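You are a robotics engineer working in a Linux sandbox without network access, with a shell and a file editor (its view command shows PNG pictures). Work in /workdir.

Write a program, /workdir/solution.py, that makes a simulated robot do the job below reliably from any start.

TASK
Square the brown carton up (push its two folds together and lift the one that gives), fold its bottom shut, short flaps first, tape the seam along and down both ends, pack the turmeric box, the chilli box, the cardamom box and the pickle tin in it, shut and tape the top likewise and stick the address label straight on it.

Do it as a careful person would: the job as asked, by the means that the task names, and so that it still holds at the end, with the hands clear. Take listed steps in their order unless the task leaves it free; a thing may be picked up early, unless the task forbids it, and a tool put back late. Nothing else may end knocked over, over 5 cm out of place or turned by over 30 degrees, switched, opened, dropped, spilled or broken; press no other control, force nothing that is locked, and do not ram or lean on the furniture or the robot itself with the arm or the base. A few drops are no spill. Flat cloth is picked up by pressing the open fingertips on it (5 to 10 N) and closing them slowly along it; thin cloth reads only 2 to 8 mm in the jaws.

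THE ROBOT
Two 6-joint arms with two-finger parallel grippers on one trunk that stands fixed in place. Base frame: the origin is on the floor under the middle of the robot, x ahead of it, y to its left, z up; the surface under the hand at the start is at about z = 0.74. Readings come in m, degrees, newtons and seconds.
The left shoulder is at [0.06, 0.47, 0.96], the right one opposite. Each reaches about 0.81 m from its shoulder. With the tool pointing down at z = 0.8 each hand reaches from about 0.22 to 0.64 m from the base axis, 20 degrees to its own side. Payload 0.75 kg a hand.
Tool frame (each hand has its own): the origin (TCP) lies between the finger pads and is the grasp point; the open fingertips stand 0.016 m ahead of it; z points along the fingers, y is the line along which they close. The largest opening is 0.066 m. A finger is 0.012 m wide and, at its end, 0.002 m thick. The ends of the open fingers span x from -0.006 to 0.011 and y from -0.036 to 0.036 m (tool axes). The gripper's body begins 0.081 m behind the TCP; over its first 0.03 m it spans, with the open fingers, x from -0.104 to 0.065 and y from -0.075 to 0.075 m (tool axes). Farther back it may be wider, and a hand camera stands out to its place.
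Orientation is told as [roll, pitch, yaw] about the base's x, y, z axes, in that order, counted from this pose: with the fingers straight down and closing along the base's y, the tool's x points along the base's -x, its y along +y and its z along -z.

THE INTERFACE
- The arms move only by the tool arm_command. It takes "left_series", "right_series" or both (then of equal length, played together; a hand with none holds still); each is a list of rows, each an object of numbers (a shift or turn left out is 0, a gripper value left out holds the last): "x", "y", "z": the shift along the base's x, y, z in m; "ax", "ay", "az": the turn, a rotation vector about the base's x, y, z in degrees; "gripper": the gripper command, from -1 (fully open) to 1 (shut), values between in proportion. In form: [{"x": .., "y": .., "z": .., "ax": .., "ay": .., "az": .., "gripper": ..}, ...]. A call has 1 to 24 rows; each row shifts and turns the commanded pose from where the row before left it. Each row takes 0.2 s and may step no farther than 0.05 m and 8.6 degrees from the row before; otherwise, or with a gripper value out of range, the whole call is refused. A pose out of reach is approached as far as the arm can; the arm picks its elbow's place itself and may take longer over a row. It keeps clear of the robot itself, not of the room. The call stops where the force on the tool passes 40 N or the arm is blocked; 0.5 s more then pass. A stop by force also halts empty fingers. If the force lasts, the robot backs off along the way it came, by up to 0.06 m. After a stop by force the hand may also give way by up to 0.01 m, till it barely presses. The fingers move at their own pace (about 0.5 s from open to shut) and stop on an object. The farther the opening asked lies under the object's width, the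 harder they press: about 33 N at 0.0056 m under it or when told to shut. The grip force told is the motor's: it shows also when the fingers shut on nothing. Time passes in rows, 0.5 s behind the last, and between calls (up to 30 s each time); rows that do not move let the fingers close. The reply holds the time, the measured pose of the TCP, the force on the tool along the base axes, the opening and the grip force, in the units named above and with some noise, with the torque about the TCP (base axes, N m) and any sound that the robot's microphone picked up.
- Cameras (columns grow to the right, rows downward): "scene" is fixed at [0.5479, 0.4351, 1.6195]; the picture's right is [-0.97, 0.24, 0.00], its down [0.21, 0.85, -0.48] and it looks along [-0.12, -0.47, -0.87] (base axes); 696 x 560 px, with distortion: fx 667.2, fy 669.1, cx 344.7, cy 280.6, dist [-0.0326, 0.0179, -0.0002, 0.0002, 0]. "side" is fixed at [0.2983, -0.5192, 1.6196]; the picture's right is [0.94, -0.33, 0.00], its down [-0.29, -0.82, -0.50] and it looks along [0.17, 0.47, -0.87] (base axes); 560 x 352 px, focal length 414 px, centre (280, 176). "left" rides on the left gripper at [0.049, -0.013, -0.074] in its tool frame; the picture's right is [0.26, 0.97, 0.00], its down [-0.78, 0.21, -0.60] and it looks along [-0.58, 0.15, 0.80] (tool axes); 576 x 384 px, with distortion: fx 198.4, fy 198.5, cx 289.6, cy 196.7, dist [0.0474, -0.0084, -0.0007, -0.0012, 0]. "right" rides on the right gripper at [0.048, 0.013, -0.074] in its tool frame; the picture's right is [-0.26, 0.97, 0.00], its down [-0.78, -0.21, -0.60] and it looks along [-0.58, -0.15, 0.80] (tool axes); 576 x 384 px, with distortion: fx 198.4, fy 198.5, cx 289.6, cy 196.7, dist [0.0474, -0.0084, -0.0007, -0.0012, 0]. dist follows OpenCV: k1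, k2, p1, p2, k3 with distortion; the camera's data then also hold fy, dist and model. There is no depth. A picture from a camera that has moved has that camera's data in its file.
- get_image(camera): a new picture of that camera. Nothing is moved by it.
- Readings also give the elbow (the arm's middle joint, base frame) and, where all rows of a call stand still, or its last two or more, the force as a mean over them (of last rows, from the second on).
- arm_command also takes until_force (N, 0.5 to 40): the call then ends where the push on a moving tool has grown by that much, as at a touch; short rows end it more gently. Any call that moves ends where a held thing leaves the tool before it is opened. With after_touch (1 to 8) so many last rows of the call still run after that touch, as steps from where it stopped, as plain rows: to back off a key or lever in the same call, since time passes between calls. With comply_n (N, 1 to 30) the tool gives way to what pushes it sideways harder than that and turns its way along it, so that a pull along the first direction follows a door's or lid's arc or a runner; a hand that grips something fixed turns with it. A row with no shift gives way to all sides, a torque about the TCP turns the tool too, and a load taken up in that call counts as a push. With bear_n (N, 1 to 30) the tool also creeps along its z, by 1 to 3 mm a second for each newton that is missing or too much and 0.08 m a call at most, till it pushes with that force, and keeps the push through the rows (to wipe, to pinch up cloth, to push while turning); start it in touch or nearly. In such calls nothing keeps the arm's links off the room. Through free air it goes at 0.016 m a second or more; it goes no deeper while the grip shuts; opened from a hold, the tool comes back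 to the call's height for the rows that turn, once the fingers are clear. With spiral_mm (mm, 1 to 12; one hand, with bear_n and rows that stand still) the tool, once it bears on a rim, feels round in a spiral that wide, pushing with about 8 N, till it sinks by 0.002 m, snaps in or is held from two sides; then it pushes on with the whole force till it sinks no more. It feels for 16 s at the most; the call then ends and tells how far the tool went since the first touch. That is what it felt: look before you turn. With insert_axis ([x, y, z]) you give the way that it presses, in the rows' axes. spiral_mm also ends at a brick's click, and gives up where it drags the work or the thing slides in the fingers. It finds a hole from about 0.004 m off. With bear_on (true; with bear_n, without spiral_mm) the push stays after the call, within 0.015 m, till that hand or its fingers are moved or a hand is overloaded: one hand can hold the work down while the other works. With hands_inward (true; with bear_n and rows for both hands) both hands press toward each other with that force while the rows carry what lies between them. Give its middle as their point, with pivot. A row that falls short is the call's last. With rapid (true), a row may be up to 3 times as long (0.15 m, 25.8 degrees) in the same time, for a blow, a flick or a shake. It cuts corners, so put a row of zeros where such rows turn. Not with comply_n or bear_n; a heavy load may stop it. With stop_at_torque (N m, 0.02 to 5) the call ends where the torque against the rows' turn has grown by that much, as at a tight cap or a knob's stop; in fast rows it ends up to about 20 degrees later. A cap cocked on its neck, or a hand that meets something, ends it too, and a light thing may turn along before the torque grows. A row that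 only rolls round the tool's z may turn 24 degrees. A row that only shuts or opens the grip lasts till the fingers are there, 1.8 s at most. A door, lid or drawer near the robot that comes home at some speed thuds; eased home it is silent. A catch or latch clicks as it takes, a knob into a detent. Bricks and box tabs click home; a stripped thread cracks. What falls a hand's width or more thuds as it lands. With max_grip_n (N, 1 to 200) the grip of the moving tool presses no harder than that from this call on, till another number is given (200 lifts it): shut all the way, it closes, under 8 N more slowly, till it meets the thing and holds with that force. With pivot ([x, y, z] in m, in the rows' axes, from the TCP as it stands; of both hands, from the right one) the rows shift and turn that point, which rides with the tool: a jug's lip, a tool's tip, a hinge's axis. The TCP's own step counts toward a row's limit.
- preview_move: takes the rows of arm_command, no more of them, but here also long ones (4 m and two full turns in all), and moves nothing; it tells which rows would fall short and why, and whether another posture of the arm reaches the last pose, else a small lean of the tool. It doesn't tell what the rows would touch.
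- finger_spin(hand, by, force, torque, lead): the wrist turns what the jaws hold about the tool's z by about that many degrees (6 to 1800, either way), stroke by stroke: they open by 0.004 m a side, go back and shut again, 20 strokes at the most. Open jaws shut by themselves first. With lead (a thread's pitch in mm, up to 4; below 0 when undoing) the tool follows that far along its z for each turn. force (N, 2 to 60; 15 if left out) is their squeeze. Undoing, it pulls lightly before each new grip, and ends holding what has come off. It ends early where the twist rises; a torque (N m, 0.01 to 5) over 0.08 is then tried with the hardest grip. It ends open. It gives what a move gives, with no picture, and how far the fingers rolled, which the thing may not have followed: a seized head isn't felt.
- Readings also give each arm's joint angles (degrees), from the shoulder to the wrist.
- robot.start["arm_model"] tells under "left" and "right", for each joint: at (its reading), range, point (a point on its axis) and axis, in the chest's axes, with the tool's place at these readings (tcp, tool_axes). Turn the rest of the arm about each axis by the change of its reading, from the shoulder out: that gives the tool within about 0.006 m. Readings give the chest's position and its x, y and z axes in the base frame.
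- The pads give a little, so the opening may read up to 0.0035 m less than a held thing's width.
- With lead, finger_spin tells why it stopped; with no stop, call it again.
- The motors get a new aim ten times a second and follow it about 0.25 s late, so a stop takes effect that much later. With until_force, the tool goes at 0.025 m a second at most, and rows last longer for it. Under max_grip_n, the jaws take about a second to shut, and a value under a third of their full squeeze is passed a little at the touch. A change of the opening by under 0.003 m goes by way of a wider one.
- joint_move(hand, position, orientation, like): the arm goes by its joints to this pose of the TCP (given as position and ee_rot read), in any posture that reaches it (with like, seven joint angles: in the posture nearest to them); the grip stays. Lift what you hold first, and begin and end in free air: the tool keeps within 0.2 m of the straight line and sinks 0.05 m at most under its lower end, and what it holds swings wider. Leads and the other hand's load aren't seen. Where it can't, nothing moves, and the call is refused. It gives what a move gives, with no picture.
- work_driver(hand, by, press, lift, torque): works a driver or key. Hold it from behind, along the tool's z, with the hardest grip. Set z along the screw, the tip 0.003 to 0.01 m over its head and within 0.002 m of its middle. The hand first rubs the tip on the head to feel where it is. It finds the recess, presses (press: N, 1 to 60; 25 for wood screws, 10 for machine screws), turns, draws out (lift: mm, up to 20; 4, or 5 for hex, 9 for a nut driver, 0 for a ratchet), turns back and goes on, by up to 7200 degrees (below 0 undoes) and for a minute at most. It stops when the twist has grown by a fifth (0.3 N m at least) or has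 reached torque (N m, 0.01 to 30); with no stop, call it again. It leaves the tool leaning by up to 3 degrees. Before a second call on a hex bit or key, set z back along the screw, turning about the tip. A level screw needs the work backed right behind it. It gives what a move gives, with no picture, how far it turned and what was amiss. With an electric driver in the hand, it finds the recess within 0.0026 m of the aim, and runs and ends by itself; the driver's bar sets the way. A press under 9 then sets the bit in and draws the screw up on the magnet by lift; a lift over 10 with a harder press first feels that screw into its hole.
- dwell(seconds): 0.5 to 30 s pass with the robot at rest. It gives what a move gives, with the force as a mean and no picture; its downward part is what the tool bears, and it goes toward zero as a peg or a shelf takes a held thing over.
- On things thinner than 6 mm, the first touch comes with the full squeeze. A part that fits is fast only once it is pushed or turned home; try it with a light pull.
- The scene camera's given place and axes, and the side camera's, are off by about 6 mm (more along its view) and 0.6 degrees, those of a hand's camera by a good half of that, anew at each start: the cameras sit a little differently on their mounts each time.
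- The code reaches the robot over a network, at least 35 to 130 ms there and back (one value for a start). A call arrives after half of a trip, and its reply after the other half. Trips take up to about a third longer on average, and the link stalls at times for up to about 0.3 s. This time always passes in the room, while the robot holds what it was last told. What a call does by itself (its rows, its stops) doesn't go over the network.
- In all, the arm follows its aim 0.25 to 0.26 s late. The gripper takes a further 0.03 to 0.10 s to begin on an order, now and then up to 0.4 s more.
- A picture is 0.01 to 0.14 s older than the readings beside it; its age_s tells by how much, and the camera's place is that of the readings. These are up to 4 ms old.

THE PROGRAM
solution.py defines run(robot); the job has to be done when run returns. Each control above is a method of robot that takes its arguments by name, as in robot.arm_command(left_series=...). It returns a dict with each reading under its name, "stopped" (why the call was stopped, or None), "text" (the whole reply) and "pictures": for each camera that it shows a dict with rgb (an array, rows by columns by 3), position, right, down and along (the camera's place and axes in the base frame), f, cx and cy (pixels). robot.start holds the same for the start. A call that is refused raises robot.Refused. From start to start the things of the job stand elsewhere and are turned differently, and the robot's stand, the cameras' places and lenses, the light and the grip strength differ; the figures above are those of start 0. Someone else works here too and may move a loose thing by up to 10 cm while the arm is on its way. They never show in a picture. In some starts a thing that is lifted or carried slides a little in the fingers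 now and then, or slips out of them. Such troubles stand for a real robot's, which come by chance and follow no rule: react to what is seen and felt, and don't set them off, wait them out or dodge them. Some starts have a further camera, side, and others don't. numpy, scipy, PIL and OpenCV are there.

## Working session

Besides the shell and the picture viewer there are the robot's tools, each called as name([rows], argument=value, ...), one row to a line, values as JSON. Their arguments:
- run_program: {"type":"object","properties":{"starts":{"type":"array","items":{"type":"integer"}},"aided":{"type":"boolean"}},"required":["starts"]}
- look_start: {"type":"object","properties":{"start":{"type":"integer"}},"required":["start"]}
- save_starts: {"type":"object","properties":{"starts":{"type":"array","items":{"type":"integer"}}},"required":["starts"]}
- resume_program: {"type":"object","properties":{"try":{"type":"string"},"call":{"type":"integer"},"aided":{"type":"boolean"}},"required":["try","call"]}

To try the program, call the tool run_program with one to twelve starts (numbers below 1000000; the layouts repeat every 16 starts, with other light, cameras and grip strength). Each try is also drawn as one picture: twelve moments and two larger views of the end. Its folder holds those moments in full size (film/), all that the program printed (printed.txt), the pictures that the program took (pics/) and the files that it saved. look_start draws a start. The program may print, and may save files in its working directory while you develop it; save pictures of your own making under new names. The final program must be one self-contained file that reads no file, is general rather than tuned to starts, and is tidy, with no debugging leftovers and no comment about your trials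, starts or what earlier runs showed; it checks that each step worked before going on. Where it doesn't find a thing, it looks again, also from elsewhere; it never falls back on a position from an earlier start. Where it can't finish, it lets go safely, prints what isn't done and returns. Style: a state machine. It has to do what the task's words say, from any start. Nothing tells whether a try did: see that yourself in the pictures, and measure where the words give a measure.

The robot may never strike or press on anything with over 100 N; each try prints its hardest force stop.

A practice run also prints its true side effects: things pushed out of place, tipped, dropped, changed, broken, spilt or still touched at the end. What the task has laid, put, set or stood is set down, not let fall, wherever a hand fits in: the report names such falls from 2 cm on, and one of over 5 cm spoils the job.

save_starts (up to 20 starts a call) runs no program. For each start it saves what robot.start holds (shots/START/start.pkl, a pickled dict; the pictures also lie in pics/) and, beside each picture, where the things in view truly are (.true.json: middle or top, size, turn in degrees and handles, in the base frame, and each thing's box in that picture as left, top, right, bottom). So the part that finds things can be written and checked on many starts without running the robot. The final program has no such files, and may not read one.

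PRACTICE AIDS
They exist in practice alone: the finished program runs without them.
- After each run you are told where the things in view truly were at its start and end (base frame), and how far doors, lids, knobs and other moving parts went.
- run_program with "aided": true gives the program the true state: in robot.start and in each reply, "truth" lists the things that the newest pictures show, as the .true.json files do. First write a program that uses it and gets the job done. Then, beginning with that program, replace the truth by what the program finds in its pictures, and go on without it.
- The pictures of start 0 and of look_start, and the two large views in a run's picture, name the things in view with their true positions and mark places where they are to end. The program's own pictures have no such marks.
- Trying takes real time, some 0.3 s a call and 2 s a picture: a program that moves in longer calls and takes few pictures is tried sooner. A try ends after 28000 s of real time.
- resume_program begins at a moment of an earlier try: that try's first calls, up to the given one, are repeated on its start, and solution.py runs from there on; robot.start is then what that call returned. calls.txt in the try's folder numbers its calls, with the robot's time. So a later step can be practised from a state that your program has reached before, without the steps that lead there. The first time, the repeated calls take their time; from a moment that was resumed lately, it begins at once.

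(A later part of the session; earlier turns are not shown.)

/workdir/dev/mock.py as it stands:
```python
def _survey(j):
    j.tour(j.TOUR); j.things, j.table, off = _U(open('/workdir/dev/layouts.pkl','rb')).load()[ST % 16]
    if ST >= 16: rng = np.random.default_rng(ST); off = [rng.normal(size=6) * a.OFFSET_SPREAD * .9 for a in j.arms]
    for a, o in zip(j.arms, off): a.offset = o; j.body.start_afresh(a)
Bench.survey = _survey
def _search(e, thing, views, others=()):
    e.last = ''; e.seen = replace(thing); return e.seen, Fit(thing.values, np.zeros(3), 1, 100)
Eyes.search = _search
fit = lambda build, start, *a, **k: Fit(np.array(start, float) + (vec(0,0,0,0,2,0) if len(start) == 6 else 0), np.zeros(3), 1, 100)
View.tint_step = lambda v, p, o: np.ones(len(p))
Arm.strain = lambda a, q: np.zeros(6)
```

```bash
cd /workdir; cat src/70_states.py src/50_bench.py
```

```text
# ---------------------------------------------------------------- the states

class Job(GoodsWork, CartonWork, TapeWork, LabelWork):
    """The state machine: each state does one step, checks it and gives the next state."""
    STEPS = ("square the carton", "shut and tape the bottom", "pack the goods", "shut and tape the top",
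             "stick the label on straight")

    def __init__(self, robot):
        super().__init__(robot)
        self.done = 0  # of the steps
        self.grip = self.gun_home = None
        self.tape_push = 6.5
        self.stuck = set()  # goods for which no other place was found

    def find_things(self):
        self.survey()
        return self.make_room

    def make_room(self):
        site, in_the_way = self.squaring_site()
        if in_the_way:
            if not self.park(in_the_way, self.goods_keep_out(site)):
                if in_the_way[0].name in self.stuck:
                    raise Trouble("the %s cannot be moved out of the way" % in_the_way[0].name)
                self.stuck.update(good.name for good in in_the_way)
        elif site is not self.carton:
            self.body.rest(self.left)
            self.drag_flat(site)
        else:
            return self.square_up
        return self.make_room

    def square_up(self):
        corner = self.carton.corner
        if corner < 9:
            self.open_flat()
        else:
            self.reach_both(lambda arm: [[self.at_folds(self.carton.corner, 0.018, gap)[arm is self.right]
                                          for gap in (0.03, 0)]])
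        self.bend_square(40 if corner < 9 else corner)
        return self.judge_opening

    def judge_opening(self):
        c = self.carton
        if c.corner < 9:
            self.things["carton"] = Flat(c.x, c.y, c.yaw, c.table)
            return self.make_room
        return self.stand if c.corner > 54 else self.square_up

    def stand(self):
        self.stand_up()
        return self.place_carton

    def place_carton(self):
        c, place = self.carton, self.work_place
        self.done = max(self.done, 1)
        if norm(c.foot - place.foot) < 0.016 and abs(c.yaw - place.yaw) < 5 and abs(c.corner - 90.5) < 3:
            return self.shut
        self.shift_carton(place)
        return self.place_carton

    def shut(self):
        if self.carton.flaps[2:].max() < 20:
            self.fold_short_flaps()
        self.fold_long_flaps()
        return self.tape

    def hold_shut(self):
        self.body.rest(self.right)
        way = self.reach_one("carton", self.left, lambda: [[self.holding.shifted(UP * up).pushing(NONE) for up in (0.05, 0)]])
        self.body.move(left=[way[1], self.holding], step=0.008)
        return self.tape

    def tape(self):
        self.take_gun()
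        self.draw_tape(self.tape_push)
        self.put_gun_back()
        return self.check_tape

    def check_tape(self):
        gaps = self.tape_gaps()
        if gaps:
            print("No tape on %s." % " and ".join(gaps))
            self.tape_push = 8.5
            return self.hold_shut
        self.done += 1
        return self.label if self.carton.upright else self.turn

    def turn(self):
        self.turn_over()
        self.body.rest(self.left)
        return self.pack

    def pack(self):
        """The two large boxes go to the left end, the other two goods to the middle."""
        goods, count = sorted(self.goods, key=lambda good: good.y), len(GOODS) - len(self.goods)
        if not goods:
            self.done = 3
            return self.place_carton
        c, place = self.carton, self.packing_place
        if norm(c.foot - place.foot) > 0.045 or abs(c.yaw - place.yaw) > 14:
            self.shift_carton(place)
            return self.pack
        due = [good for good in goods if good.size.max() > 0.08 and count < 2] or goods
        hold, along = (Hold(28, behind=0.015), 0.057) if count < 2 else (Hold(10), -0.012)
        turned = next(filter(None, (self.packing_grip(good, hold) for good in due)), None)
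        if turned:
            self.body.rest(self.left)
            if self.lift_good(self.right, turned, hold):
                self.put_inside(along, (-1) ** count)
        elif not self.hand_over(due, hold):
            keep_out = np.array([(self.carton.x - 0.03, 0.03, self.table.height, 0.05)]), due[0].boxes()
            if not self.park([good for good in goods if good is not due[0] and self.in_the_way(good, keep_out, 0.028)],
                             keep_out):
                raise Trouble("the %s cannot be taken" % due[0].name)
        return self.pack

    def label(self):
        if not self.left.held:
            self.take_label()
        askew = self.stick_label(self.grip)
        if askew is not None and askew < 8:
            self.done = 5
        self.body.rest(self.right)
        return None

    def let_go(self, keep=()):
        """Put down what the hands hold, and take them clear."""
        body = self.body
        body.take(body.robot.dwell(seconds=0.5))
        for arm in self.arms[::-1]:
            held = arm.held
            if isinstance(held, Thing) and arm.width < 0.012:
                self.things[getattr(held, "name", "gun")] = replace(held, x=arm.hand.place[0], y=arm.hand.place[1])
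            elif isinstance(held, Gun):
                away = unit((arm.now.place - self.carton.foot) * vec(1, 1, 0)) * 0.03
                body.move_one(arm, arm.first_possible([[arm.by(away), arm.by(away + UP * 0.1)], [Goal()]]), may_stop=True)
                self.put_gun_back()
            elif isinstance(held, Good):
                body.move_one(arm, arm.first_possible([[arm.by(UP * up)] for up in (0.2, 0.1, 0)]), may_stop=True)
                self.put_down(arm, held)
            if held not in keep:
                arm.hold(None)
                arm.point = FINGERTIP
                body.move_one(arm, Goal(arm.goal.place, None, min(arm.width + 0.02, WIDE)), may_stop=True)
            if np.abs(arm.aim - body.REST).max() > 10:
                body.move_one(arm, arm.first_possible([[arm.back(far)] for far in (0.07, 0.03, 0)]), step=0.015,
                              may_stop=True)
        body.rest(*self.arms)

    def recover(self):
        """Come clear, see how things stand, and go on from there."""
        self.let_go(keep=("label",))
        if not self.things:
            return self.find_things
        lost, c = self.look_round(), self.carton
        if "carton" in lost:
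            raise Trouble("the carton was not found")
        if isinstance(c, Flat):
            return self.judge_opening
        for good in self.goods:
            if c.upright and c.patch()[1].distance(good.foot + UP * 0.02) < 0:
                del self.things[good.name]
        if self.done == 2:
            return self.pack if c.upright else self.turn
        if self.done == 4:
            return self.label
        return self.check_tape if c.taped else self.place_carton


def run(robot):
    job, visits = Job(robot), Counter()
    state = job.find_things
    while state:
        visits[state] += 1
        if visits[state] > (20 if state in (job.make_room, job.pack) else 8):
            break
        try:
            state = state()
        except (Trouble, robot.Refused) as trouble:
            print("Trouble in %s: %s." % (state.__name__, trouble))
            state = job.recover
    if state:
        try:
            job.let_go()
        except (Trouble, robot.Refused) as trouble:
            print("The hands are not clear: %s." % trouble)
    print("Not done: %s." % "; ".join(job.STEPS[job.done:]) if job.done < len(job.STEPS) else "The job is done.")
# ---------------------------------------------------------------- the bench

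class Bench:
    """The robot, what it knows of the things before it, and how it keeps that up to date."""
    # Pairs of postures, left and right, that look at the table with the joints turned far apart.
    TOUR = np.array([((70, -13, 142, -86, 29, -69), (34, -1, 122, 37, 33, 46)),
                     ((75, 13, 116, -65, 50, -76), (-41, -31, 162, 71, 49, 138)),
                     ((76, 22, 102, -65, 45, -83), (-64, 10, 143, 57, 89, 89)),
                     ((7, 19, 106, 63, 62, -137), (-49, 17, 126, 60, 91, 84)),
                     ((39, 47, 46, 2, 91, -32), (66, -1, 126, -51, 56, -7)),
                     ((61, 11, 99, -2, 32, 13), (65, -4, 123, -48, 44, -105)),
                     ((-4, 21, 115, 77, 71, 100), (30, 31, 65, -8, 91, -79)),
                     ((-6, 22, 96, 66, 86, 80), (-20, 24, 93, 45, 92, -85))], float)
    # Such pairs that pass over the standing carton.
    HIGH_TOUR = np.array([((40, 0, 80, 0, 112, 0), (-10, 0, 78, 0, 112, 0)),
                          ((20, 22, 55, 0, 108, -70), (32, 0, 78, 0, 114, 0)),
                          ((62, 24, 50, 0, 112, 60), (12, 22, 52, 0, 110, -75))], float)

    def __init__(self, robot):
        self.body = Body(robot, self.obstacles)
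        self.left, self.right = self.arms = self.body.arms
        self.eyes = Eyes(self.body)
        self.table = Table(TABLE, 0.2, 0.6)
        self.things = {}

    @property
    def carton(self):
        return self.things["carton"]

    @property
    def goods(self):
        """Those that lie on the table."""
        return [thing for name, thing in self.things.items() if name in GOODS]

    def obstacles(self, *but):
        """Boxes round the robot's platform, the table and the things on it."""
        boxes = [Box(vec(0, 0, 0.6), np.eye(3), vec(0.17, 0.7, 0.23))]
        if "table" not in but:
            boxes.append(Box(vec(0.8, 0, self.table.height - 0.1), np.eye(3), vec(0.6, 1.2, 0.1)))
        return boxes + [box for name, thing in self.things.items() if name not in but for box in thing.boxes()]

    def tour(self, stops):
        """Views from all round; the hands have to be high."""
        rest = Body.REST, Body.REST
        self.body.swing_both(*rest)
        views = self.eyes.look(*self.arms)
        for number, postures in enumerate(stops):
            self.body.swing_both(*postures)
            views += self.eyes.look(*self.arms, fixed=number % 3 == 2)
        self.body.swing_both(*rest)
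        return views + self.eyes.look()

    def survey(self):
        """Find all things and, by the flat carton and them, the true places of the hands and cameras."""
        eyes, views = self.eyes, self.tour(self.TOUR)
        eyes.balance(views, eyes.grid(((0.34, 0.6), (-0.7, 0.35)), TABLE))
        things, _ = eyes.calibrate(eyes.guesses(Flat(0, 0, 0, TABLE), views)[:1], views, (0.06, 0.04, 0.02, 0.01, 0.005))
        nowhere = 0, 0, 0, things[0].table
        wanted = {"feeder": Feeder(*nowhere), "gun": Gun(*nowhere), **{name: Good(*nowhere, name) for name in GOODS}}
        missing = []
        for name, thing in wanted.items():
            thing, found = eyes.search(thing, views, [box for other in things for box in other.boxes()])
            things.append(thing)
            missing += [] if found.sure else [name]
        things, _ = eyes.calibrate(things, views, (0.006, 0.004, 0.003))
        for arm in self.arms:
            self.body.start_afresh(arm)
        missing += [] if eyes.refine(things[0], views, (0.003,))[1].support > 0.8 else ["carton"]
        if missing:
            raise Trouble("the %s was not found" % missing[-1])
        self.things = dict(zip(["carton", *wanted], things))
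        self.table = eyes.find_table(things, views)

    def search(self, thing, views):
        """Search the views for a thing; a good may lie behind the carton, but not in any other thing."""
        good = isinstance(thing, Good)
        for view in views:
            view.screens = self.carton.boxes() if good else ()
        return self.eyes.search(thing, views, self.obstacles(thing.name, "table", "carton") if good else ())

    def update(self, name, views):
        """Find a thing anew in the views; gives how far it has moved, or None if they do not show it."""
        thing = self.things[name]
        seen, found = self.search(thing, views)
        return thing.become(seen) if found.sure else None

    def see(self, name, *arms):
        """Look for a thing from these hands and the fixed cameras; gives how far it has moved."""
        views = self.eyes.look(*(arms or self.arms))
        moved = self.update(name, views)
        if moved is None:
            raise Trouble("the %s is not in sight" % name)
        return moved

    def look_round(self):
        """Find all things anew, in whatever form they now have; gives the names of those that do not show."""
        views, lost = self.tour(self.HIGH_TOUR), []
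        for name, thing in self.things.items():
            seen, found = max((self.search(form, views) for form in thing.forms()),
                              key=lambda pair: pair[1].merit * pair[1].support)
            if found.sure:
                self.things[name] = seen
            else:
                lost.append(name)
        return lost

    def reach(self, name, plans, **options):
        """Take hands to the start of the best path that their plans offer for a thing, following it if it has moved."""
        for _ in range(3):
            paths = {arm: self.body.approach(arm, plan(), name, **options) for arm, plan in plans.items()}
            moved = self.see(name, *(() if name == "carton" else plans))
            if moved < 0.0015:
                return paths
            if moved < 0.015:
                return {arm: self.body.approach(arm, plan(), name, **options) for arm, plan in plans.items()}
        raise Trouble("the %s does not stay in place" % name)

    def reach_one(self, name, arm, plan, **options):
        return self.reach(name, {arm: plan}, **options)[arm]

    def reach_both(self, plan):
        """As `reach`, for both hands at the carton; gives pairs of goals."""
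        return list(zip(*self.reach("carton", {arm: partial(plan, arm) for arm in self.arms}).values()))

    def move_both(self, pairs, **options):
        self.body.move(*map(list, zip(*pairs)), **options)
```

```bash
cd /workdir; cat src/30_things.py; cat dev/shim.py
```

```text
# ---------------------------------------------------------------- things

TABLE = 0.74
Table = namedtuple("Table", "height near left")  # with the x of its near edge and the y of its left one


@dataclass
class Thing:
    """Something on the table. Its `solids` are coloured shapes to know it by, the most telling one first."""
    x: float
    y: float
    yaw: float
    table: float

    YAWS = range(-48, 49, 12)  # to try in a search
    AREA = (0.24, 0.74), (-0.25, 0.55)  # to search in
    spread = (0.02, 0.02, 15)  # of its values, from one look to the next

    @property
    def values(self):
        return vec(self.x, self.y, self.yaw)

    def with_values(self, values):
        return replace(self, x=values[0], y=values[1], yaw=values[2])

    @property
    def foot(self):
        return vec(self.x, self.y, self.table)

    def become(self, other):
        """Take on what was seen; gives how far that moves it."""
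        moved = norm(other.foot - self.foot) + abs(np.radians(other.yaw - self.yaw)) * self.patch()[1].half.max()
        vars(self).update(vars(other))
        return moved

    def forms(self):
        """What it may look like after a mishap."""
        return [self]

    def patch(self):
        """The colour and the rough shape to search for."""
        return self.solids()[0]

    def boxes(self):
        """What the arms have to keep clear of."""
        return [box for _, box in self.solids()]


class Flat(Thing):
    """The flat carton, from the middle of the fold that lies on the table; `yaw` points to its top flaps."""
    AREA = (0.24, 0.76), (-0.72, 0.3)
    LONG, SHORT, HALF_HEIGHT = 0.24, 0.17, 0.1365
    corner = 2.0  # how far its outer folds are open

    @property
    def along(self):
        return heading(self.yaw + 90)

    def at(self, along, ahead, up):
        return self.foot + UP * up + self.along * along + heading(self.yaw) * ahead

    def forms(self):
        place = self.x, self.y, wrap(self.yaw, 180), self.table
        return [Flat(*place), Carton(*place)] + [Tube(*place, corner) for corner in (15, 35, 55, 75, 90)]

    def patch(self):
        overhang, half = self.SHORT * cos(self.corner), self.SHORT / 2 * sin(self.corner) + 0.004
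        return "card", Box(self.at((self.LONG - overhang) / 2, 0, half), about_z(self.yaw),
                           vec(self.HALF_HEIGHT, (self.LONG + overhang) / 2, half))

    def solids(self):
        """Each wall, and the strip that its two flaps make."""
        side, ahead = self.SHORT * (UP * sin(self.corner) - self.along * cos(self.corner)), heading(self.yaw)
        folds = [self.at(0, 0, 0.004), self.at(self.LONG, 0, 0.004)]
        folds, found = folds + [fold + side for fold in folds[::-1]], []
        for start, end, half in zip(folds, folds[1:] + folds, (0.0515, 0.0475) * 2):
            axes = np.column_stack([ahead, unit(end - start), np.cross(ahead, unit(end - start))])
            wall = Box((start + end) / 2 - axes[:, 2] * 0.002, axes, vec(half, norm(end - start) / 2, Carton.BOARD / 2))
            found += [("card", wall), ("card", wall._replace(half=wall.half + vec(Carton.FLAP, -Carton.BOARD, 0)))]
        return found


@dataclass
class Tube(Flat):
    """The opened carton, lying on a long wall."""
    corner: float = 90.0

    spread = Thing.spread + (10,)

    @property
    def values(self):
        return vec(self.x, self.y, self.yaw, self.corner)

    def with_values(self, values):
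        return replace(super().with_values(values), corner=values[3])


@dataclass
class Carton(Thing):
    """The standing carton.

    `along` runs down the seam to the end on the robot's left, `across` to the
    far side; `rim` is the height of the upper short flaps' folds.
    """
    upright: bool = False  # on its shut bottom, not on its open top flaps
    corner: float = 90.0  # the angle in the near left corner
    flaps: np.ndarray = field(default_factory=lambda: np.zeros(4))  # how far left, right, near and far are folded in

    LENGTH, WIDTH, DEPTH, FLAP, BOARD = 0.244, 0.174, 0.094, 0.085, 0.0035
    STEP = 0.004  # the long flaps fold this much beyond the short ones
    YAWS, AREA = range(-80, 100, 20), Flat.AREA

    @property
    def values(self):
        return vec(self.x, self.y, self.yaw, self.corner, *np.where(self.flaps < 10, 0, self.flaps))

    @property
    def spread(self):
        return Thing.spread + (6, *np.where(self.flaps < 10, 1.5, 8))  # uncreased flaps stand straight

    def with_values(self, values):
        return replace(super().with_values(values), corner=values[3], flaps=np.array(values[4:]))

    @property
    def rim(self):
        return self.table + self.DEPTH + self.STEP + (self.BOARD / 2 if self.upright else self.FLAP)

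    @property
    def along(self):
        return heading(self.yaw + 90)

    @property
    def across(self):
        return heading(self.yaw)

    def at(self, along, across, up):
        return vec(self.x, self.y, self.rim + up) + self.along * along + heading(self.yaw + self.corner - 90) * across

    @property
    def taped(self):
        """Whether the long flaps lie flat, as they do by themselves only under tape."""
        return self.flaps[2:].min() > 78

    def forms(self):
        if not self.upright and self.flaps.max() < 20:
            return [self] + Flat(self.x, self.y, 0, self.table).forms()
        turned = [replace(self, upright=True, flaps=np.zeros(4))] if self.taped else []
        return [self] + turned + [replace(self, flaps=vec(*flaps)) for flaps in
                                  ((45, 55, 0, 0), (45, 90, 0, 0), (82, 90, 35, 0), (82, 90, 35, 35), (90, 90, 90, 90))]

    def patch(self):
        half = (self.rim - self.table) / 2
        return "card", Box(self.foot + UP * half, about_z(self.yaw), vec(self.WIDTH / 2, self.LENGTH / 2, half))

    def solids(self):
        """The floor, the four walls, down to the table, and the four upper flaps."""
        walls, flaps = [Box(self.foot + UP * self.BOARD, about_z(self.yaw), vec(0.085, 0.118, self.BOARD / 2))], []
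        ends = heading(self.yaw + self.corner)
        for middle, outwards, width, angle in zip(
                (self.at(self.LENGTH / 2, 0, 0), self.at(-self.LENGTH / 2, 0, 0),
                 self.at(0, -self.WIDTH / 2, self.STEP), self.at(0, self.WIDTH / 2, self.STEP)),
                (ends, -ends, -self.across, self.across), (self.WIDTH, self.WIDTH, self.LENGTH, self.LENGTH),
                self.flaps):
            axes, height = about_z(bearing(outwards)), middle[2] - self.table
            walls.append(Box(middle - UP * height / 2, axes, vec(self.BOARD, width, height) / 2))
            axes = axes @ about_y(-angle)
            flaps.append(Box(middle + axes[:, 2] * self.FLAP / 2, axes,
                             vec(self.BOARD, width - 3 * self.BOARD, self.FLAP) / 2))
        return [("card", panel) for panel in walls + flaps]


class Gun(Thing):
    """The tape gun, from its handle. Its axes run to the nose, to the roll's side, and along the roller."""
    YAWS, AREA = range(-45, 61, 15), ((0.3, 0.85), (-0.85, -0.25))
    ROLLER, GRIP, WEIGHT = vec(0.2355, -0.0325, 0), vec(0.048, 0, -0.007), 4.0
    PARTS = (("red", (0.132, 0.0263, 0.025), (0.0373, 0.0373, 0.001), 24),
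             ("red", (0.0076, 0, 0), (0.0647, 0.0098, 0.0147), 4),
             ("tape", (0.132, 0.0263, 0), (0.0528, 0.0528, 0.0248), 24),
             ("tape", ROLLER, (0.012, 0.012, 0.0248), 12))
    BALLS = np.array([(-0.05, 0, 0, 0.025), (0, 0, 0, 0.025), (0.132, 0.0275, 0, 0.056), (0.225, -0.025, 0, 0.028)])

    @property
    def frame(self):
        return Frame(self.foot + UP * 0.029, about_z(self.yaw))

    @classmethod
    def in_jaws(cls, values):
        """Its frame in tool axes, where it has slid and turned by these values since it was gripped."""
        axes = turn(values[3:]) @ np.diag([1.0, -1, -1])
        return Frame(values[:3] - axes @ cls.GRIP, axes)

    def solids(self, frame=None):
        frame = frame or self.frame
        return [(kind, Box(frame.at(middle), frame.axes, vec(*half), sides)) for kind, middle, half, sides in self.PARTS]

    def boxes(self):
        nose = Box(self.frame.at((0.17, -0.012, 0)), self.frame.axes, vec(0.08, 0.033, 0.029))
        return [box for _, box in self.solids()[1:3]] + [nose]


GOODS = {"turmeric box": ("yellow", (0.09, 0.05, 0.034)), "chilli box": ("red", (0.09, 0.05, 0.034)),
         "cardamom box": ("green", (0.075, 0.045, 0.03)), "pickle tin": ("tin", (0.056, 0.056, 0.042))}

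# How a good is gripped: tilted along it, tilted across it, rolled about the fingers, and how far behind its middle.
Hold = namedtuple("Hold", "tilt aside roll behind", defaults=(0, 0, 0.0))


@dataclass
class Good(Thing):
    """A thing to be packed; the jaws take it across its second size."""
    name: str
    lie: tuple = (0, 1, 2)  # which of its sizes run along it, across it and up

    YAWS, ROUNDING = range(0, 180, 15), 0.00045
    LIES = (0, 1, 2), (0, 2, 1), (1, 2, 0)

    @property
    def size(self):
        return np.take(GOODS[self.name][1], self.lie)

    @property
    def round(self):
        return self.size[0] == self.size[1]

    @property
    def grip_height(self):
        return max(0.025, self.size[2] - 0.025)

    def forms(self):
        return [replace(self, lie=lie) for lie in self.LIES]

    def solids(self):
        kind, size = GOODS[self.name]
        axes = about_z(0 if self.round else self.yaw) @ np.eye(3)[list(self.lie)]
        return [(kind, Box(self.foot + UP * self.size[2] / 2, axes, vec(*size) / 2 - self.ROUNDING,
                           24 if kind == "tin" else 4))]

    def balls(self):
        middle = self.foot + UP * self.size[2] / 2
        reach = heading(self.yaw) * (self.size[0] - self.size[1] * 0.9) / 2
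        return np.array([(*(middle + reach * k), self.size[1] * 0.55) for k in (-1, 0, 1)])

    def turns(self):
        """The same good under each yaw that it looks the same in."""
        return [replace(self, yaw=self.yaw + a) for a in range(0, 360, 30 if self.round else 180)]

    def grasp(self, hold, lift=0.0, opening=None):
        towards = heading(self.yaw)
        axes = turn(towards * hold.aside) @ leaning(towards, hold.tilt) @ about_z(hold.roll)
        tcp = self.foot + UP * (self.grip_height + lift) - towards * hold.behind
        return Goal(tcp + axes @ FINGERTIP, axes, opening)


class Feeder(Thing):
    """The label feeder, from the label's middle; `yaw` points away from the label's free end."""
    LABEL, HEIGHT = vec(0.115, 0.077, 0.0002), 0.0755
    AREA = (0.4, 0.82), (-0.25, 0.55)

    def solids(self):
        return [("paper", Box(self.foot + UP * self.HEIGHT, about_z(self.yaw), self.LABEL / 2))]

    def boxes(self):
        axes = about_z(self.yaw)
        return [Box(self.foot + axes @ vec(ahead, 0, self.HEIGHT / 2), axes, vec(*size, self.HEIGHT) / 2)
                for ahead, size in ((0, self.LABEL[:2]), (0.026, (0.118, 0.12)))]



# ======================= DEV ONLY
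import pickle, base64, json, time, traceback, sys, functools
np.set_printoptions(precision=4, suppress=True, linewidth=170)
LOG = open('log.txt', 'w'); CALL0 = 0; JOB = None; STOP = lambda job, name, n: False
def log(*a): print(*a, file=LOG); LOG.flush()
def mm(v): return '(' + ' '.join('%d' % round(x * 1000) for x in v) + ')'
def ii(v): return '[' + ' '.join('%d' % round(x) for x in v) + ']'
class Rec:
    def __init__(s, r): s._r = r; s.start = r.start; s.Refused = r.Refused; s.n = 0; s.truth = {}; s.last = r.start
    def __getattr__(s, n):
        def f(**k):
            t0 = s.last.get('t', 0); o = getattr(s._r, n)(**k); s.n += 1
            if 'left_position' in o: s.last = o
            rows = len(k.get('left_series') or k.get('right_series') or [])
            if o.get('stopped') or (rows and o['t'] - t0 < .2 * rows): log('  !!', n, s.n + CALL0, o.get('t'), str(o.get('stopped'))[:150], '|', '' if o.get('stopped') else o['text'][-350:].replace('\n', ' '))
            if o.get('heard'): log('  heard', s.n + CALL0, str(o['heard'])[:200])
            for t in o.get('truth') or []: s.truth[t['name']] = t
            if n == 'get_image' and 'DRY' not in globals():
                with open('shots.pkl', 'ab') as fh: pickle.dump(dict(call=s.n + CALL0, camera=k['camera'], pic={a: (cv2.imencode('.png', b)[1] if a == 'rgb' else b) for a, b in o['pictures'][k['camera']].items()}, truth=o.get('truth'), read={a: b for a, b in s.last.items() if 'joint' in a or 'width' in a or a == 't'}), fh)
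            return o
        return f
def call(): return JOB.body.robot.n + CALL0
def brief(t):
    return '%s %s yaw %.1f' % (type(t).__name__, mm(t.foot[:2]), t.yaw) + (' corner %.1f flaps %s' % (t.corner, ii(t.flaps)) if isinstance(t, Carton) else ' corner %.1f' % t.corner if isinstance(t, Tube) else '')
def true_text(name):
    th = JOB.body.robot.truth; s = ''
    if name == 'carton':
        for n in sorted(th):
            if 'now' in th[n] and 'carton' in n and ('wall' not in n or 'left' in n) and abs(th[n]['now']) > 2: s += ' %s=%d' % (''.join(w[0] for w in n.split()[2:]), th[n]['now'])
    t = th.get({'carton': 'brown carton', 'gun': 'red tape gun', 'feeder': 'address label'}.get(name, name))
    JOB.body.robot.truth = {}
    return (' | true %s y%s t%s' % (mm(t['centre']), t.get('yaw'), t.get('tilt')) if t else '') + s
def patch(cls, name):
    def deco(f):
        old = getattr(cls, name)
        @functools.wraps(old)
        def new(self, *a, **k): return f(lambda: old(self, *a, **k), self, *a, **k)
        setattr(cls, name, new)
    return deco
def caller():
    return next((f'{f.name}:{f.lineno}' for f in traceback.extract_stack()[::-1] if f.name not in ('caller', 'new', '_', '<lambda>', 'move', 'move_one', 'move_both', 'reach', 'reach_one', 'reach_both', '<dictcomp>', 'see', 'approach', '<listcomp>')), '')
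@patch(Body, 'move')
def _(do, b, left=None, right=None, **k):
    who = caller()
    try: return do()
    finally:
        if not who.startswith('correct'):
            log('   m', call(), who, *['| %s %s e%s F%s w%.1f q5=%d T%.2f' % (a.name[0], mm(a.now.place), mm(a.now.place - a.goal.place), ii(b.robot.last[a.name + '_ft_force']), a.width * 1000, a.reading[4], vec(*b.robot.last[a.name + '_torque']) @ a.chain(a.reading)[3][:, 2]) for a, p in zip(b.arms, (left, right)) if p is not None])
@patch(Body, 'approach')
def _(do, b, arm, *a, **k):
    t = b.time; r = do(); log('   a', call(), caller(), arm.name[0], mm(arm.now.place), 'e' + mm(arm.now.place - arm.goal.place), ii(arm.reading), '%.1fs' % (b.time - t)); return r
@patch(Eyes, 'search')
def _(do, e, thing, *a, **k):
    t = time.process_time(); seen, f = do(); e.last = 'sup %.2f n %d doubt %s cpu %.1f' % (f.support, f.count, mm(f.doubt[:2] * 10), time.process_time() - t); e.seen = seen
    if JOB and not JOB.things: log('  found', getattr(seen, 'name', ''), brief(seen), e.last)
    return seen, f
@patch(Bench, 'update')
def _(do, j, name, views):
    r = do(); log('  see', call(), name, 'NOT SURE' if r is None else 'moved %.1f' % (r * 1000), brief(j.eyes.seen), j.eyes.last, true_text(name)); return r
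for _n in ('see_gun_in_hand', 'see_label', 'tape_gaps', 'squaring_site', 'take_label'):
    @patch(Job, _n)
    def _(do, j, *a, _n=_n, **k):
        t = time.process_time(); r = do()
        log('  ' + _n, call(), {'see_gun_in_hand': lambda: (mm(r.at(Gun.ROLLER)), ii(rotvec(r.axes @ np.diag([1, -1, -1])))), 'squaring_site': lambda: (brief(r[0]), [g.name for g in r[1]])}.get(_n, lambda: r)(), 'cpu %.1f' % (time.process_time() - t)); return r
class _U(pickle.Unpickler):
    def find_class(s, m, n): return globals()[n] if n in globals() and not m.startswith(('numpy', 'builtins', 'collections', 'scipy')) else super().find_class(m, n)
class Halt(Exception): pass
SEEN = Counter()
for _n in [n for n in vars(Job) if callable(getattr(Job, n)) and n[0] != '_' and n not in ('park', 'let_go', 'see_gun_in_hand', 'see_label', 'tape_gaps', 'squaring_site', 'take_label')]:
    @patch(Job, _n)
    def _(do, j, _n=_n):
        global FIRST
        if FIRST: name, FIRST = FIRST, None; return getattr(j, name)
        r = j.body.robot; SEEN[_n] += 1; log('==', _n, 'call', call(), 't', j.body.time, 'cpu %.0f' % time.process_time())
        c = call(); j.body.robot = None; pickle.dump((c, j, {k: v for k, v in r.last.items() if k not in ('pictures', 'truth')}, _n), open('ck_%d.pkl' % c, 'wb')); j.body.robot = r
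        if STOP(j, _n, SEEN[_n]): raise Halt
        try: return do()
        except Exception as e: log('  XX', repr(e), [f'{f.name}:{f.lineno}' for f in traceback.extract_tb(e.__traceback__) if f.name not in ('new', '_', '<lambda>')]); raise
        finally:
            if _n == 'find_things': log('  table', mm(j.table), [a.offset.round(1) for a in j.arms], *['\n    %s %s' % (n, brief(t)) for n, t in j.things.items()])
FIRST = None; _run, _Job = run, Job
def run(robot):
    global CALL0, JOB, FIRST
    import io, types
    m = types.ModuleType(__name__); m.__dict__.update(globals()); sys.modules.setdefault(__name__, m); sys.modules[__name__].__dict__.update(globals())
    robot = Rec(robot)
    if 'left_position' not in robot.start: robot.start = robot.last = robot.dwell(seconds=.5)
    if robot.start['t'] > 1:
        q = lambda d: vec(*d['left_joint angles'], *d['right_joint angles'], d['t'] / 10)
        CALL0, JOB, _, FIRST = min((_U(io.BytesIO(base64.b64decode(v))).load() for v in RESUME), key=lambda a: norm(q(a[2]) - q(robot.start)))
        JOB.body.robot = robot; JOB.body.take(robot.start)
        for a in JOB.arms: a.__dict__ = dict(Arm(a.name).__dict__, **a.__dict__)
        robot.start = dict(robot.start, pictures={}); JOB.__dict__ = dict(Job(robot).__dict__, **JOB.__dict__)
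    else: JOB = Job(robot)
    Job.__new__ = lambda *a: JOB; Job.__init__ = lambda *a: None
    try: _run(robot)
    except Halt: print('halted')
    log('== END call', call(), 't', JOB.body.time)
@patch(Arm, 'first_possible')
def _(do, a, paths, boxes=()):
    r = do()
    if boxes: log('  way', [p is r for p in paths].index(True))
    return r
@patch(View, 'tint_step')
def _(do, v, p, o):
    r = do()
    if np.isfinite(r).any() and 'DRY' not in globals(): log('    tint', v.camera.name, ii(o * 10), ' '.join('-' if x != x else '%d' % (x * 100) for x in r))
    return r
```

```bash
cd /workdir; cat dev/tl.py; python3 dev/tl.py 057_start0:0,1 057_start6:1 057_start9:0 | cut -c1-170
```

```text
"""compact taping log: tl.py run[:k,k] ..."""
import sys,re
for a in sys.argv[1:]:
    run,_,ks=a.partition(':'); segs=[s for s in open(f'/workdir/runs/{run}/log.txt').read().split('\n== ') if s.startswith('tape ')]
    for k in ([int(x) for x in ks.split(',')] if ks else range(len(segs))):
        o=[];h=''
        for l in segs[k].split('\n'):
            if 'see_gun' in l: o.append(re.sub(r"[',]|cpu.*",'',l.split(' ',4)[4]))
            elif 'heard' in l: h+=''.join(w.strip()[0].upper() if 'snap' in w else w.strip()[0] for w in l.split(' ',4)[4].split(','))
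            elif 'way' in l[:8] or 'XX' in l[:6] or '!!' in l[:6]: o.append(l.strip()[:70])
            elif l.startswith('   m') and re.search(r'draw_tape|roll_|tape_',l) and '| r' in l:
                m=re.search(r'e\((.*?)\) F.* w(\S+) q5=\S+ T(\S+)',l); e=[int(x) for x in m[1].split()]
                o.append('(%d %d) %s %s %s|'%(-e[0]*.47+e[1]*.88,e[2],m[2],m[3].replace('0.','.'),h)); h=''
        print(run[9:],k,*o)
0 0 ((187 33 -17) [0 3 0])  (-1 1) 21.5 -.42 rr| (-8 3) 21.5 .10 | (-9 0) 21.5 .30 | (-10 1) 21.5 .37 rr| (-10 1) 21.5 .17 rrr| way 0 (-41 29) 23.5 -1.23 rr| (-12 -2) 22.
0 1 ((192 35 -9) [-1 -1 0])  (-1 1) 19.8 -.39 rrr| (-6 3) 19.8 .10 | (-8 2) 19.8 .35 | (-8 2) 19.8 .30 rr| (-9 2) 19.8 .16 rrr| way 0 (-53 33) 21.9 -1.30 rr| (-10 -1) 19.
6 1 ((193 31 3) [-1 -1 0])  (-2 2) 21.7 -.27 rr| (-10 5) 20.9 .12 | (-18 0) 21.1 .11 r| (-13 -2) 21.1 .36 rr| (-13 -2) 21.1 .26 S| way 3 (-52 29) 21.7 -.96 rr| (-17 1) 20
9 0 ((197 32 -5) [0 -1 0])  (0 -1) 21.9 -.40 rr| (-9 2) 21.9 .11 | (-11 -3) 21.9 .25 r| (-11 -3) 21.9 .30 r| (-11 -3) 21.9 .14 rrr| way 0 (-19 30) 23.0 -1.08 r| (-14 0) 2
```

```bash
cd /workdir; for s in 0 1 2 4 6 7 9 11 12 14 15; do python3 dev/tl.py 057_start$s | sed 's/((.*way/ way/' | cut -c1-120; done; cat dev/dry2.py | head -80; cat dev/x22.py
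```

```text
0 0  way 0 (-41 29) 23.5 -1.23 rr| (-12 -2) 22.3 .24 r|
0 1  way 0 (-53 33) 21.9 -1.30 rr| (-10 -1) 19.6 .29 rrr|
0 2  way') ['tape:1912', 'put_
0 3 XX Trouble('the gun is not in sight') ['tape:1910', 'take_gun:1631', '
0 4 XX Trouble('the gun is not in sight') ['tape:1910', 'take_gun:1631', '
0 5 XX Trouble('the gun is not in sight') ['tape:1910', 'take_gun:1631', '
1 0  way 0 (-24 10) 23.4 .54 rr| (-12 -1) 22.3 .23 S|
1 1  way 0 (-53 29) 24.2 -.89 rrr| (-12 1) 22.0 .22 r|
2 0  way 0 (-14 32) 23.2 -1.16 rr| (-10 0) 21.8 .27 |
2 1  way 1 (-25 14) 20.1 .60 r| !! arm_command 544 797.6 None | : [0.0931, -0.206, 1.1087] right hand  (0 0) 20.1 .26 | 
2 2  way 1 (-35 15) 19.8 .59 rrr| !! arm_command 634 950.1 None | : [0.097, -0.2171, 1.1241] right hand  (0 0) 19.8 .20 
2 3  way 1 (-56 37) 21.5 -1.36 rr| (0 0) 22.0 -1.30 71a--000[1-[01r| XX Trouble('a move was stopped') ['tape:1911', 'dra
4 0  way 0 (-23 9) 25.3 .68 rrr| (-10 -1) 22.6 .20 S|
6 0  way 0 (-23 9) 22.0 .39 rrr| (-8 -2) 22.1 .22 S|
6 1  way 3 (-52 29) 21.7 -.96 rr| (-17 1) 20.6 .27 S|
6 2  way 2 (-26 11) 26.3 .98 rrrSr| (-13 -1) 24.1 .23 S|
6 3  way 2 (-34 11) 21.7 .72 rr| (-14 -1) 20.5 .26 S|
7 0  way 0 (-23 44) 22.5 -.86 rr| (-13 -2) 21.9 .25 rr|
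7 1 ((188 38 -12) [0 3 1])  (0 3) 21.5 -.20 rr| (-6 -4) 21.5 .14 | (-11 4) 21.9 .32 | (-7 4) 21.6 .34 rr| (-9 4) 21.6 .1
7 2 ((190 39 -15) [1 3 2])  (-2 1) 21.6 -.20 rr| (-5 -5) 21.6 .19 | (-11 4) 21.6 .20 | (-8 4) 22.0 .35 rr| (-7 3) 22.0 .
7 3 ((190 40 -15) [0 2 2])  (-2 2) 21.8 -.26 rr| (-6 -7) 21.8 .14 | (-21 -22) 22.2 -.56 r| XX Trouble('the roller slid o
9 0  way 0 (-19 30) 23.0 -1.08 r| (-14 0) 20.7 .22 |
9 1  way 0 (-52 31) 23.2 -1.12 rr| (-12 0) 22.5 .23 rrr|
9 2  way 0 (-48 34) 22.0 -1.29 r| (-15 1) 20.0 .26 S|
9 3  way 0 (-51 35) 23.1 -1.11 rrr| (-12 4) 22.1 .17 rrS|
9 4  way 0 (-50 35) 23.0 -1.06 rr| (-11 6) 22.6 .25 rrr|
9 5  way 0 (-55 32) 23.4 -1.10 rr| (-16 3) 22.0 .23 rrr|
9 6  way 0 (-54 32) 23.6 -1.16 rr| (-14 2) 22.1 .24 rrr|
9 7  way 0 (-53 31) 23.7 -1.08 rr| (-13 2) 20.1 .22 rrr|
11 0  way 0 (-40 31) 24.0 -1.08 rr| (-12 1) 22.4 .21 S|
11 1  way 0 (-33 13) 23.0 .59 rrr| (-12 3) 22.2 .19 S|
12 0  way 0 (-22 10) 22.3 .60 rr| (-12 -1) 21.7 .21 S|
12 1  way 0 (-50 31) 22.6 -1.13 rr| (-11 2) 19.3 .23 rrr|
12 2  way 3 (-36 14) 21.2 .69 rrr| (-13 -1) 19.6 .26 S|
12 3  way 3 (-32 14) 19.9 .73 rrr| (-15 1) 19.8 .26 S|
14 0  way 0 (-21 10) 25.5 .71 rr| (-13 0) 22.9 .22 S|
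14 1  way 2 (-21 11) 25.9 .79 rrrSr| (-12 1) 22.8 .22 S|
15 0 ((192 36 -17) [0 3 1])  (-2 3) 21.7 -.40 rr| (-8 4) 21.7 .11 | (-22 -17) 21.5 -.65 r| XX Trouble('the roller slid o
15 1 ((194 38 -10) [0 0 2])  (0 0) 21.7 -.42 rr| (-7 0) 21.7 .10 | (-23 -18) 21.7 -.40 | XX Trouble('the roller slid off
15 2 ((193 35 -31) [0 6 1])  (0 2) 20.1 -.42 rr| (-6 6) 20.1 .13 | (-25 -16) 20.1 -.69 r| XX Trouble('the roller slid of
"""dry run of solution.py on a kinematic fake: dry2.py START [START...] or run:call"""
import sys,os,pickle,numpy as np,json,glob,types,traceback,time
arg=sys.argv[1]; D='/tmp/dry/'+arg.replace(':','_'); os.makedirs(D,exist_ok=True); os.chdir(D)
M=types.ModuleType('solution'); sys.modules['solution']=M; M.DRY=True; exec(compile(open('/workdir/solution.py').read(),'/workdir/solution.py','exec'),M.__dict__)
ST=int(arg.split(':')[0].split('start')[-1])
class Fake:
    class Refused(Exception): pass
    def __init__(s):
        s.start=pickle.load(open('/workdir/shots/%d/start.pkl'%(ST%32),'rb'))
        if ':' in arg:
            r,c=arg.split(':'); s.start.update(M._U(open(f'/workdir/runs/{r}/ck_{c}.pkl','rb')).load()[2])
        s.L=dict(s.start); s.A={h:M.Arm(h) for h in ('left','right')}; s.q={h:np.delete(s.start[h+'_joint angles'],2) for h in s.A}
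        for a in s.A.values(): a.point=np.zeros(3); a.LOW=a.LOW-4; a.HIGH=a.HIGH+4
        s.c={h:s.A[h].pose(s.q[h]) for h in s.A}
    def arm_command(s,**k):
        names=[f.name for f in traceback.extract_stack()]
        for h,a in s.A.items():
            for r in k.get(h+'_series',[]):
                s.c[h]=M.Goal(s.c[h].place+[r.get(x,0) for x in 'xyz'],M.turn([r.get('a'+x,0) for x in 'xyz'])@s.c[h].axes)
                P=a.postures(s.c[h])
                if not P: M.log('  !! fake: out of reach',h,M.ii(s.q[h]))
                c=min(P or [s.q[h]],key=lambda q:abs(q-s.q[h]).sum()); s.q[h]=np.clip(s.q[h],c-a.FRICTION,c+a.FRICTION)
                if 'gripper' in r:
                    w=round((1-r['gripper'])*.033,4)
                    if w==0:
                        f=sys._getframe()
                        while f and f.f_code.co_name!='lift_good': f=f.f_back
                        w=f.f_locals['good'].size[1] if f else .0217 if 'take_gun' in names else .0024 if 'crease_long_flap' in names else .0065 if 'fold_short_flaps' in names else 0
                    s.L[h+'_gripper_width']=w
            s.L[h+'_joint angles']=list(np.insert(s.q[h],2,0))
        s.L['t']=round(s.L['t']+.2*len(k.get('left_series') or k.get('right_series'))+.8,1); s.L['stopped']=None; s.L['heard']='rip' if 'draw_tape' in names else ''
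        return dict(s.L)
    def joint_move(s,hand,like,**k):
        s.q[hand]=np.delete(like,2); s.c[hand]=s.A[hand].pose(s.q[hand]); s.L[hand+'_joint angles']=like; s.L['t']+=2; return dict(s.L)
    def dwell(s,**k): return dict(s.L)
    def get_image(s,**k): s.pics=getattr(s,'pics',0)+1; return {'pictures':s.start.get('pictures')}
exec(open('/workdir/dev/mock.py').read(),M.__dict__); M.ST=ST
F=Fake(); M.run(F); print(arg,'dry ok, t',F.L['t'],'pics',F.pics,'cpu %.0f'%time.process_time(), dict(M.SEEN))
STOP = lambda j,n,k: n in ('recover','judge_opening')
def bend_square(self, start):
    flat = self.carton; b=self.body
    def snap(tag):
        b.robot.truth={}; self.eyes.look(self.right); T=b.robot.truth; L=b.robot.last
        loc=lambda p: mm([(vec(*p)-flat.foot)@flat.along, p[2]-flat.table])
        log('  X',tag,'L',loc(self.left.now.place),loc(self.left.goal.place),'R',loc(self.right.now.place),loc(self.right.goal.place),ii(L['right_ft_force'][1:]),*['%s%s%s'%((n.split()+['F'])[2][0],loc(t['centre']),'=%d'%t['now'] if 'now' in t else 't%s'%t.get('tilt')) for n,t in sorted(T.items()) if n.endswith(('wall','brown carton'))])
    snap('opened')
    for corner in np.linspace(start, 139, 9):
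        self.move_both([self.at_folds(corner, 0.018)], step=0.01); snap('%d'%corner)
    for corner,gap in ((120,0),(105,0),(90,0),(75,0),(60,.02)):
        self.move_both([self.at_folds(corner, 0.005,gap)], step=0.012); snap('back%d'%corner)
    self.things["carton"] = Tube(flat.x, flat.y, flat.yaw, flat.table, 68)
    self.body.move(self.left.by(UP * 0.05), self.right.by(UP * 0.05)); snap('end')
Job.bend_square = bend_square
```

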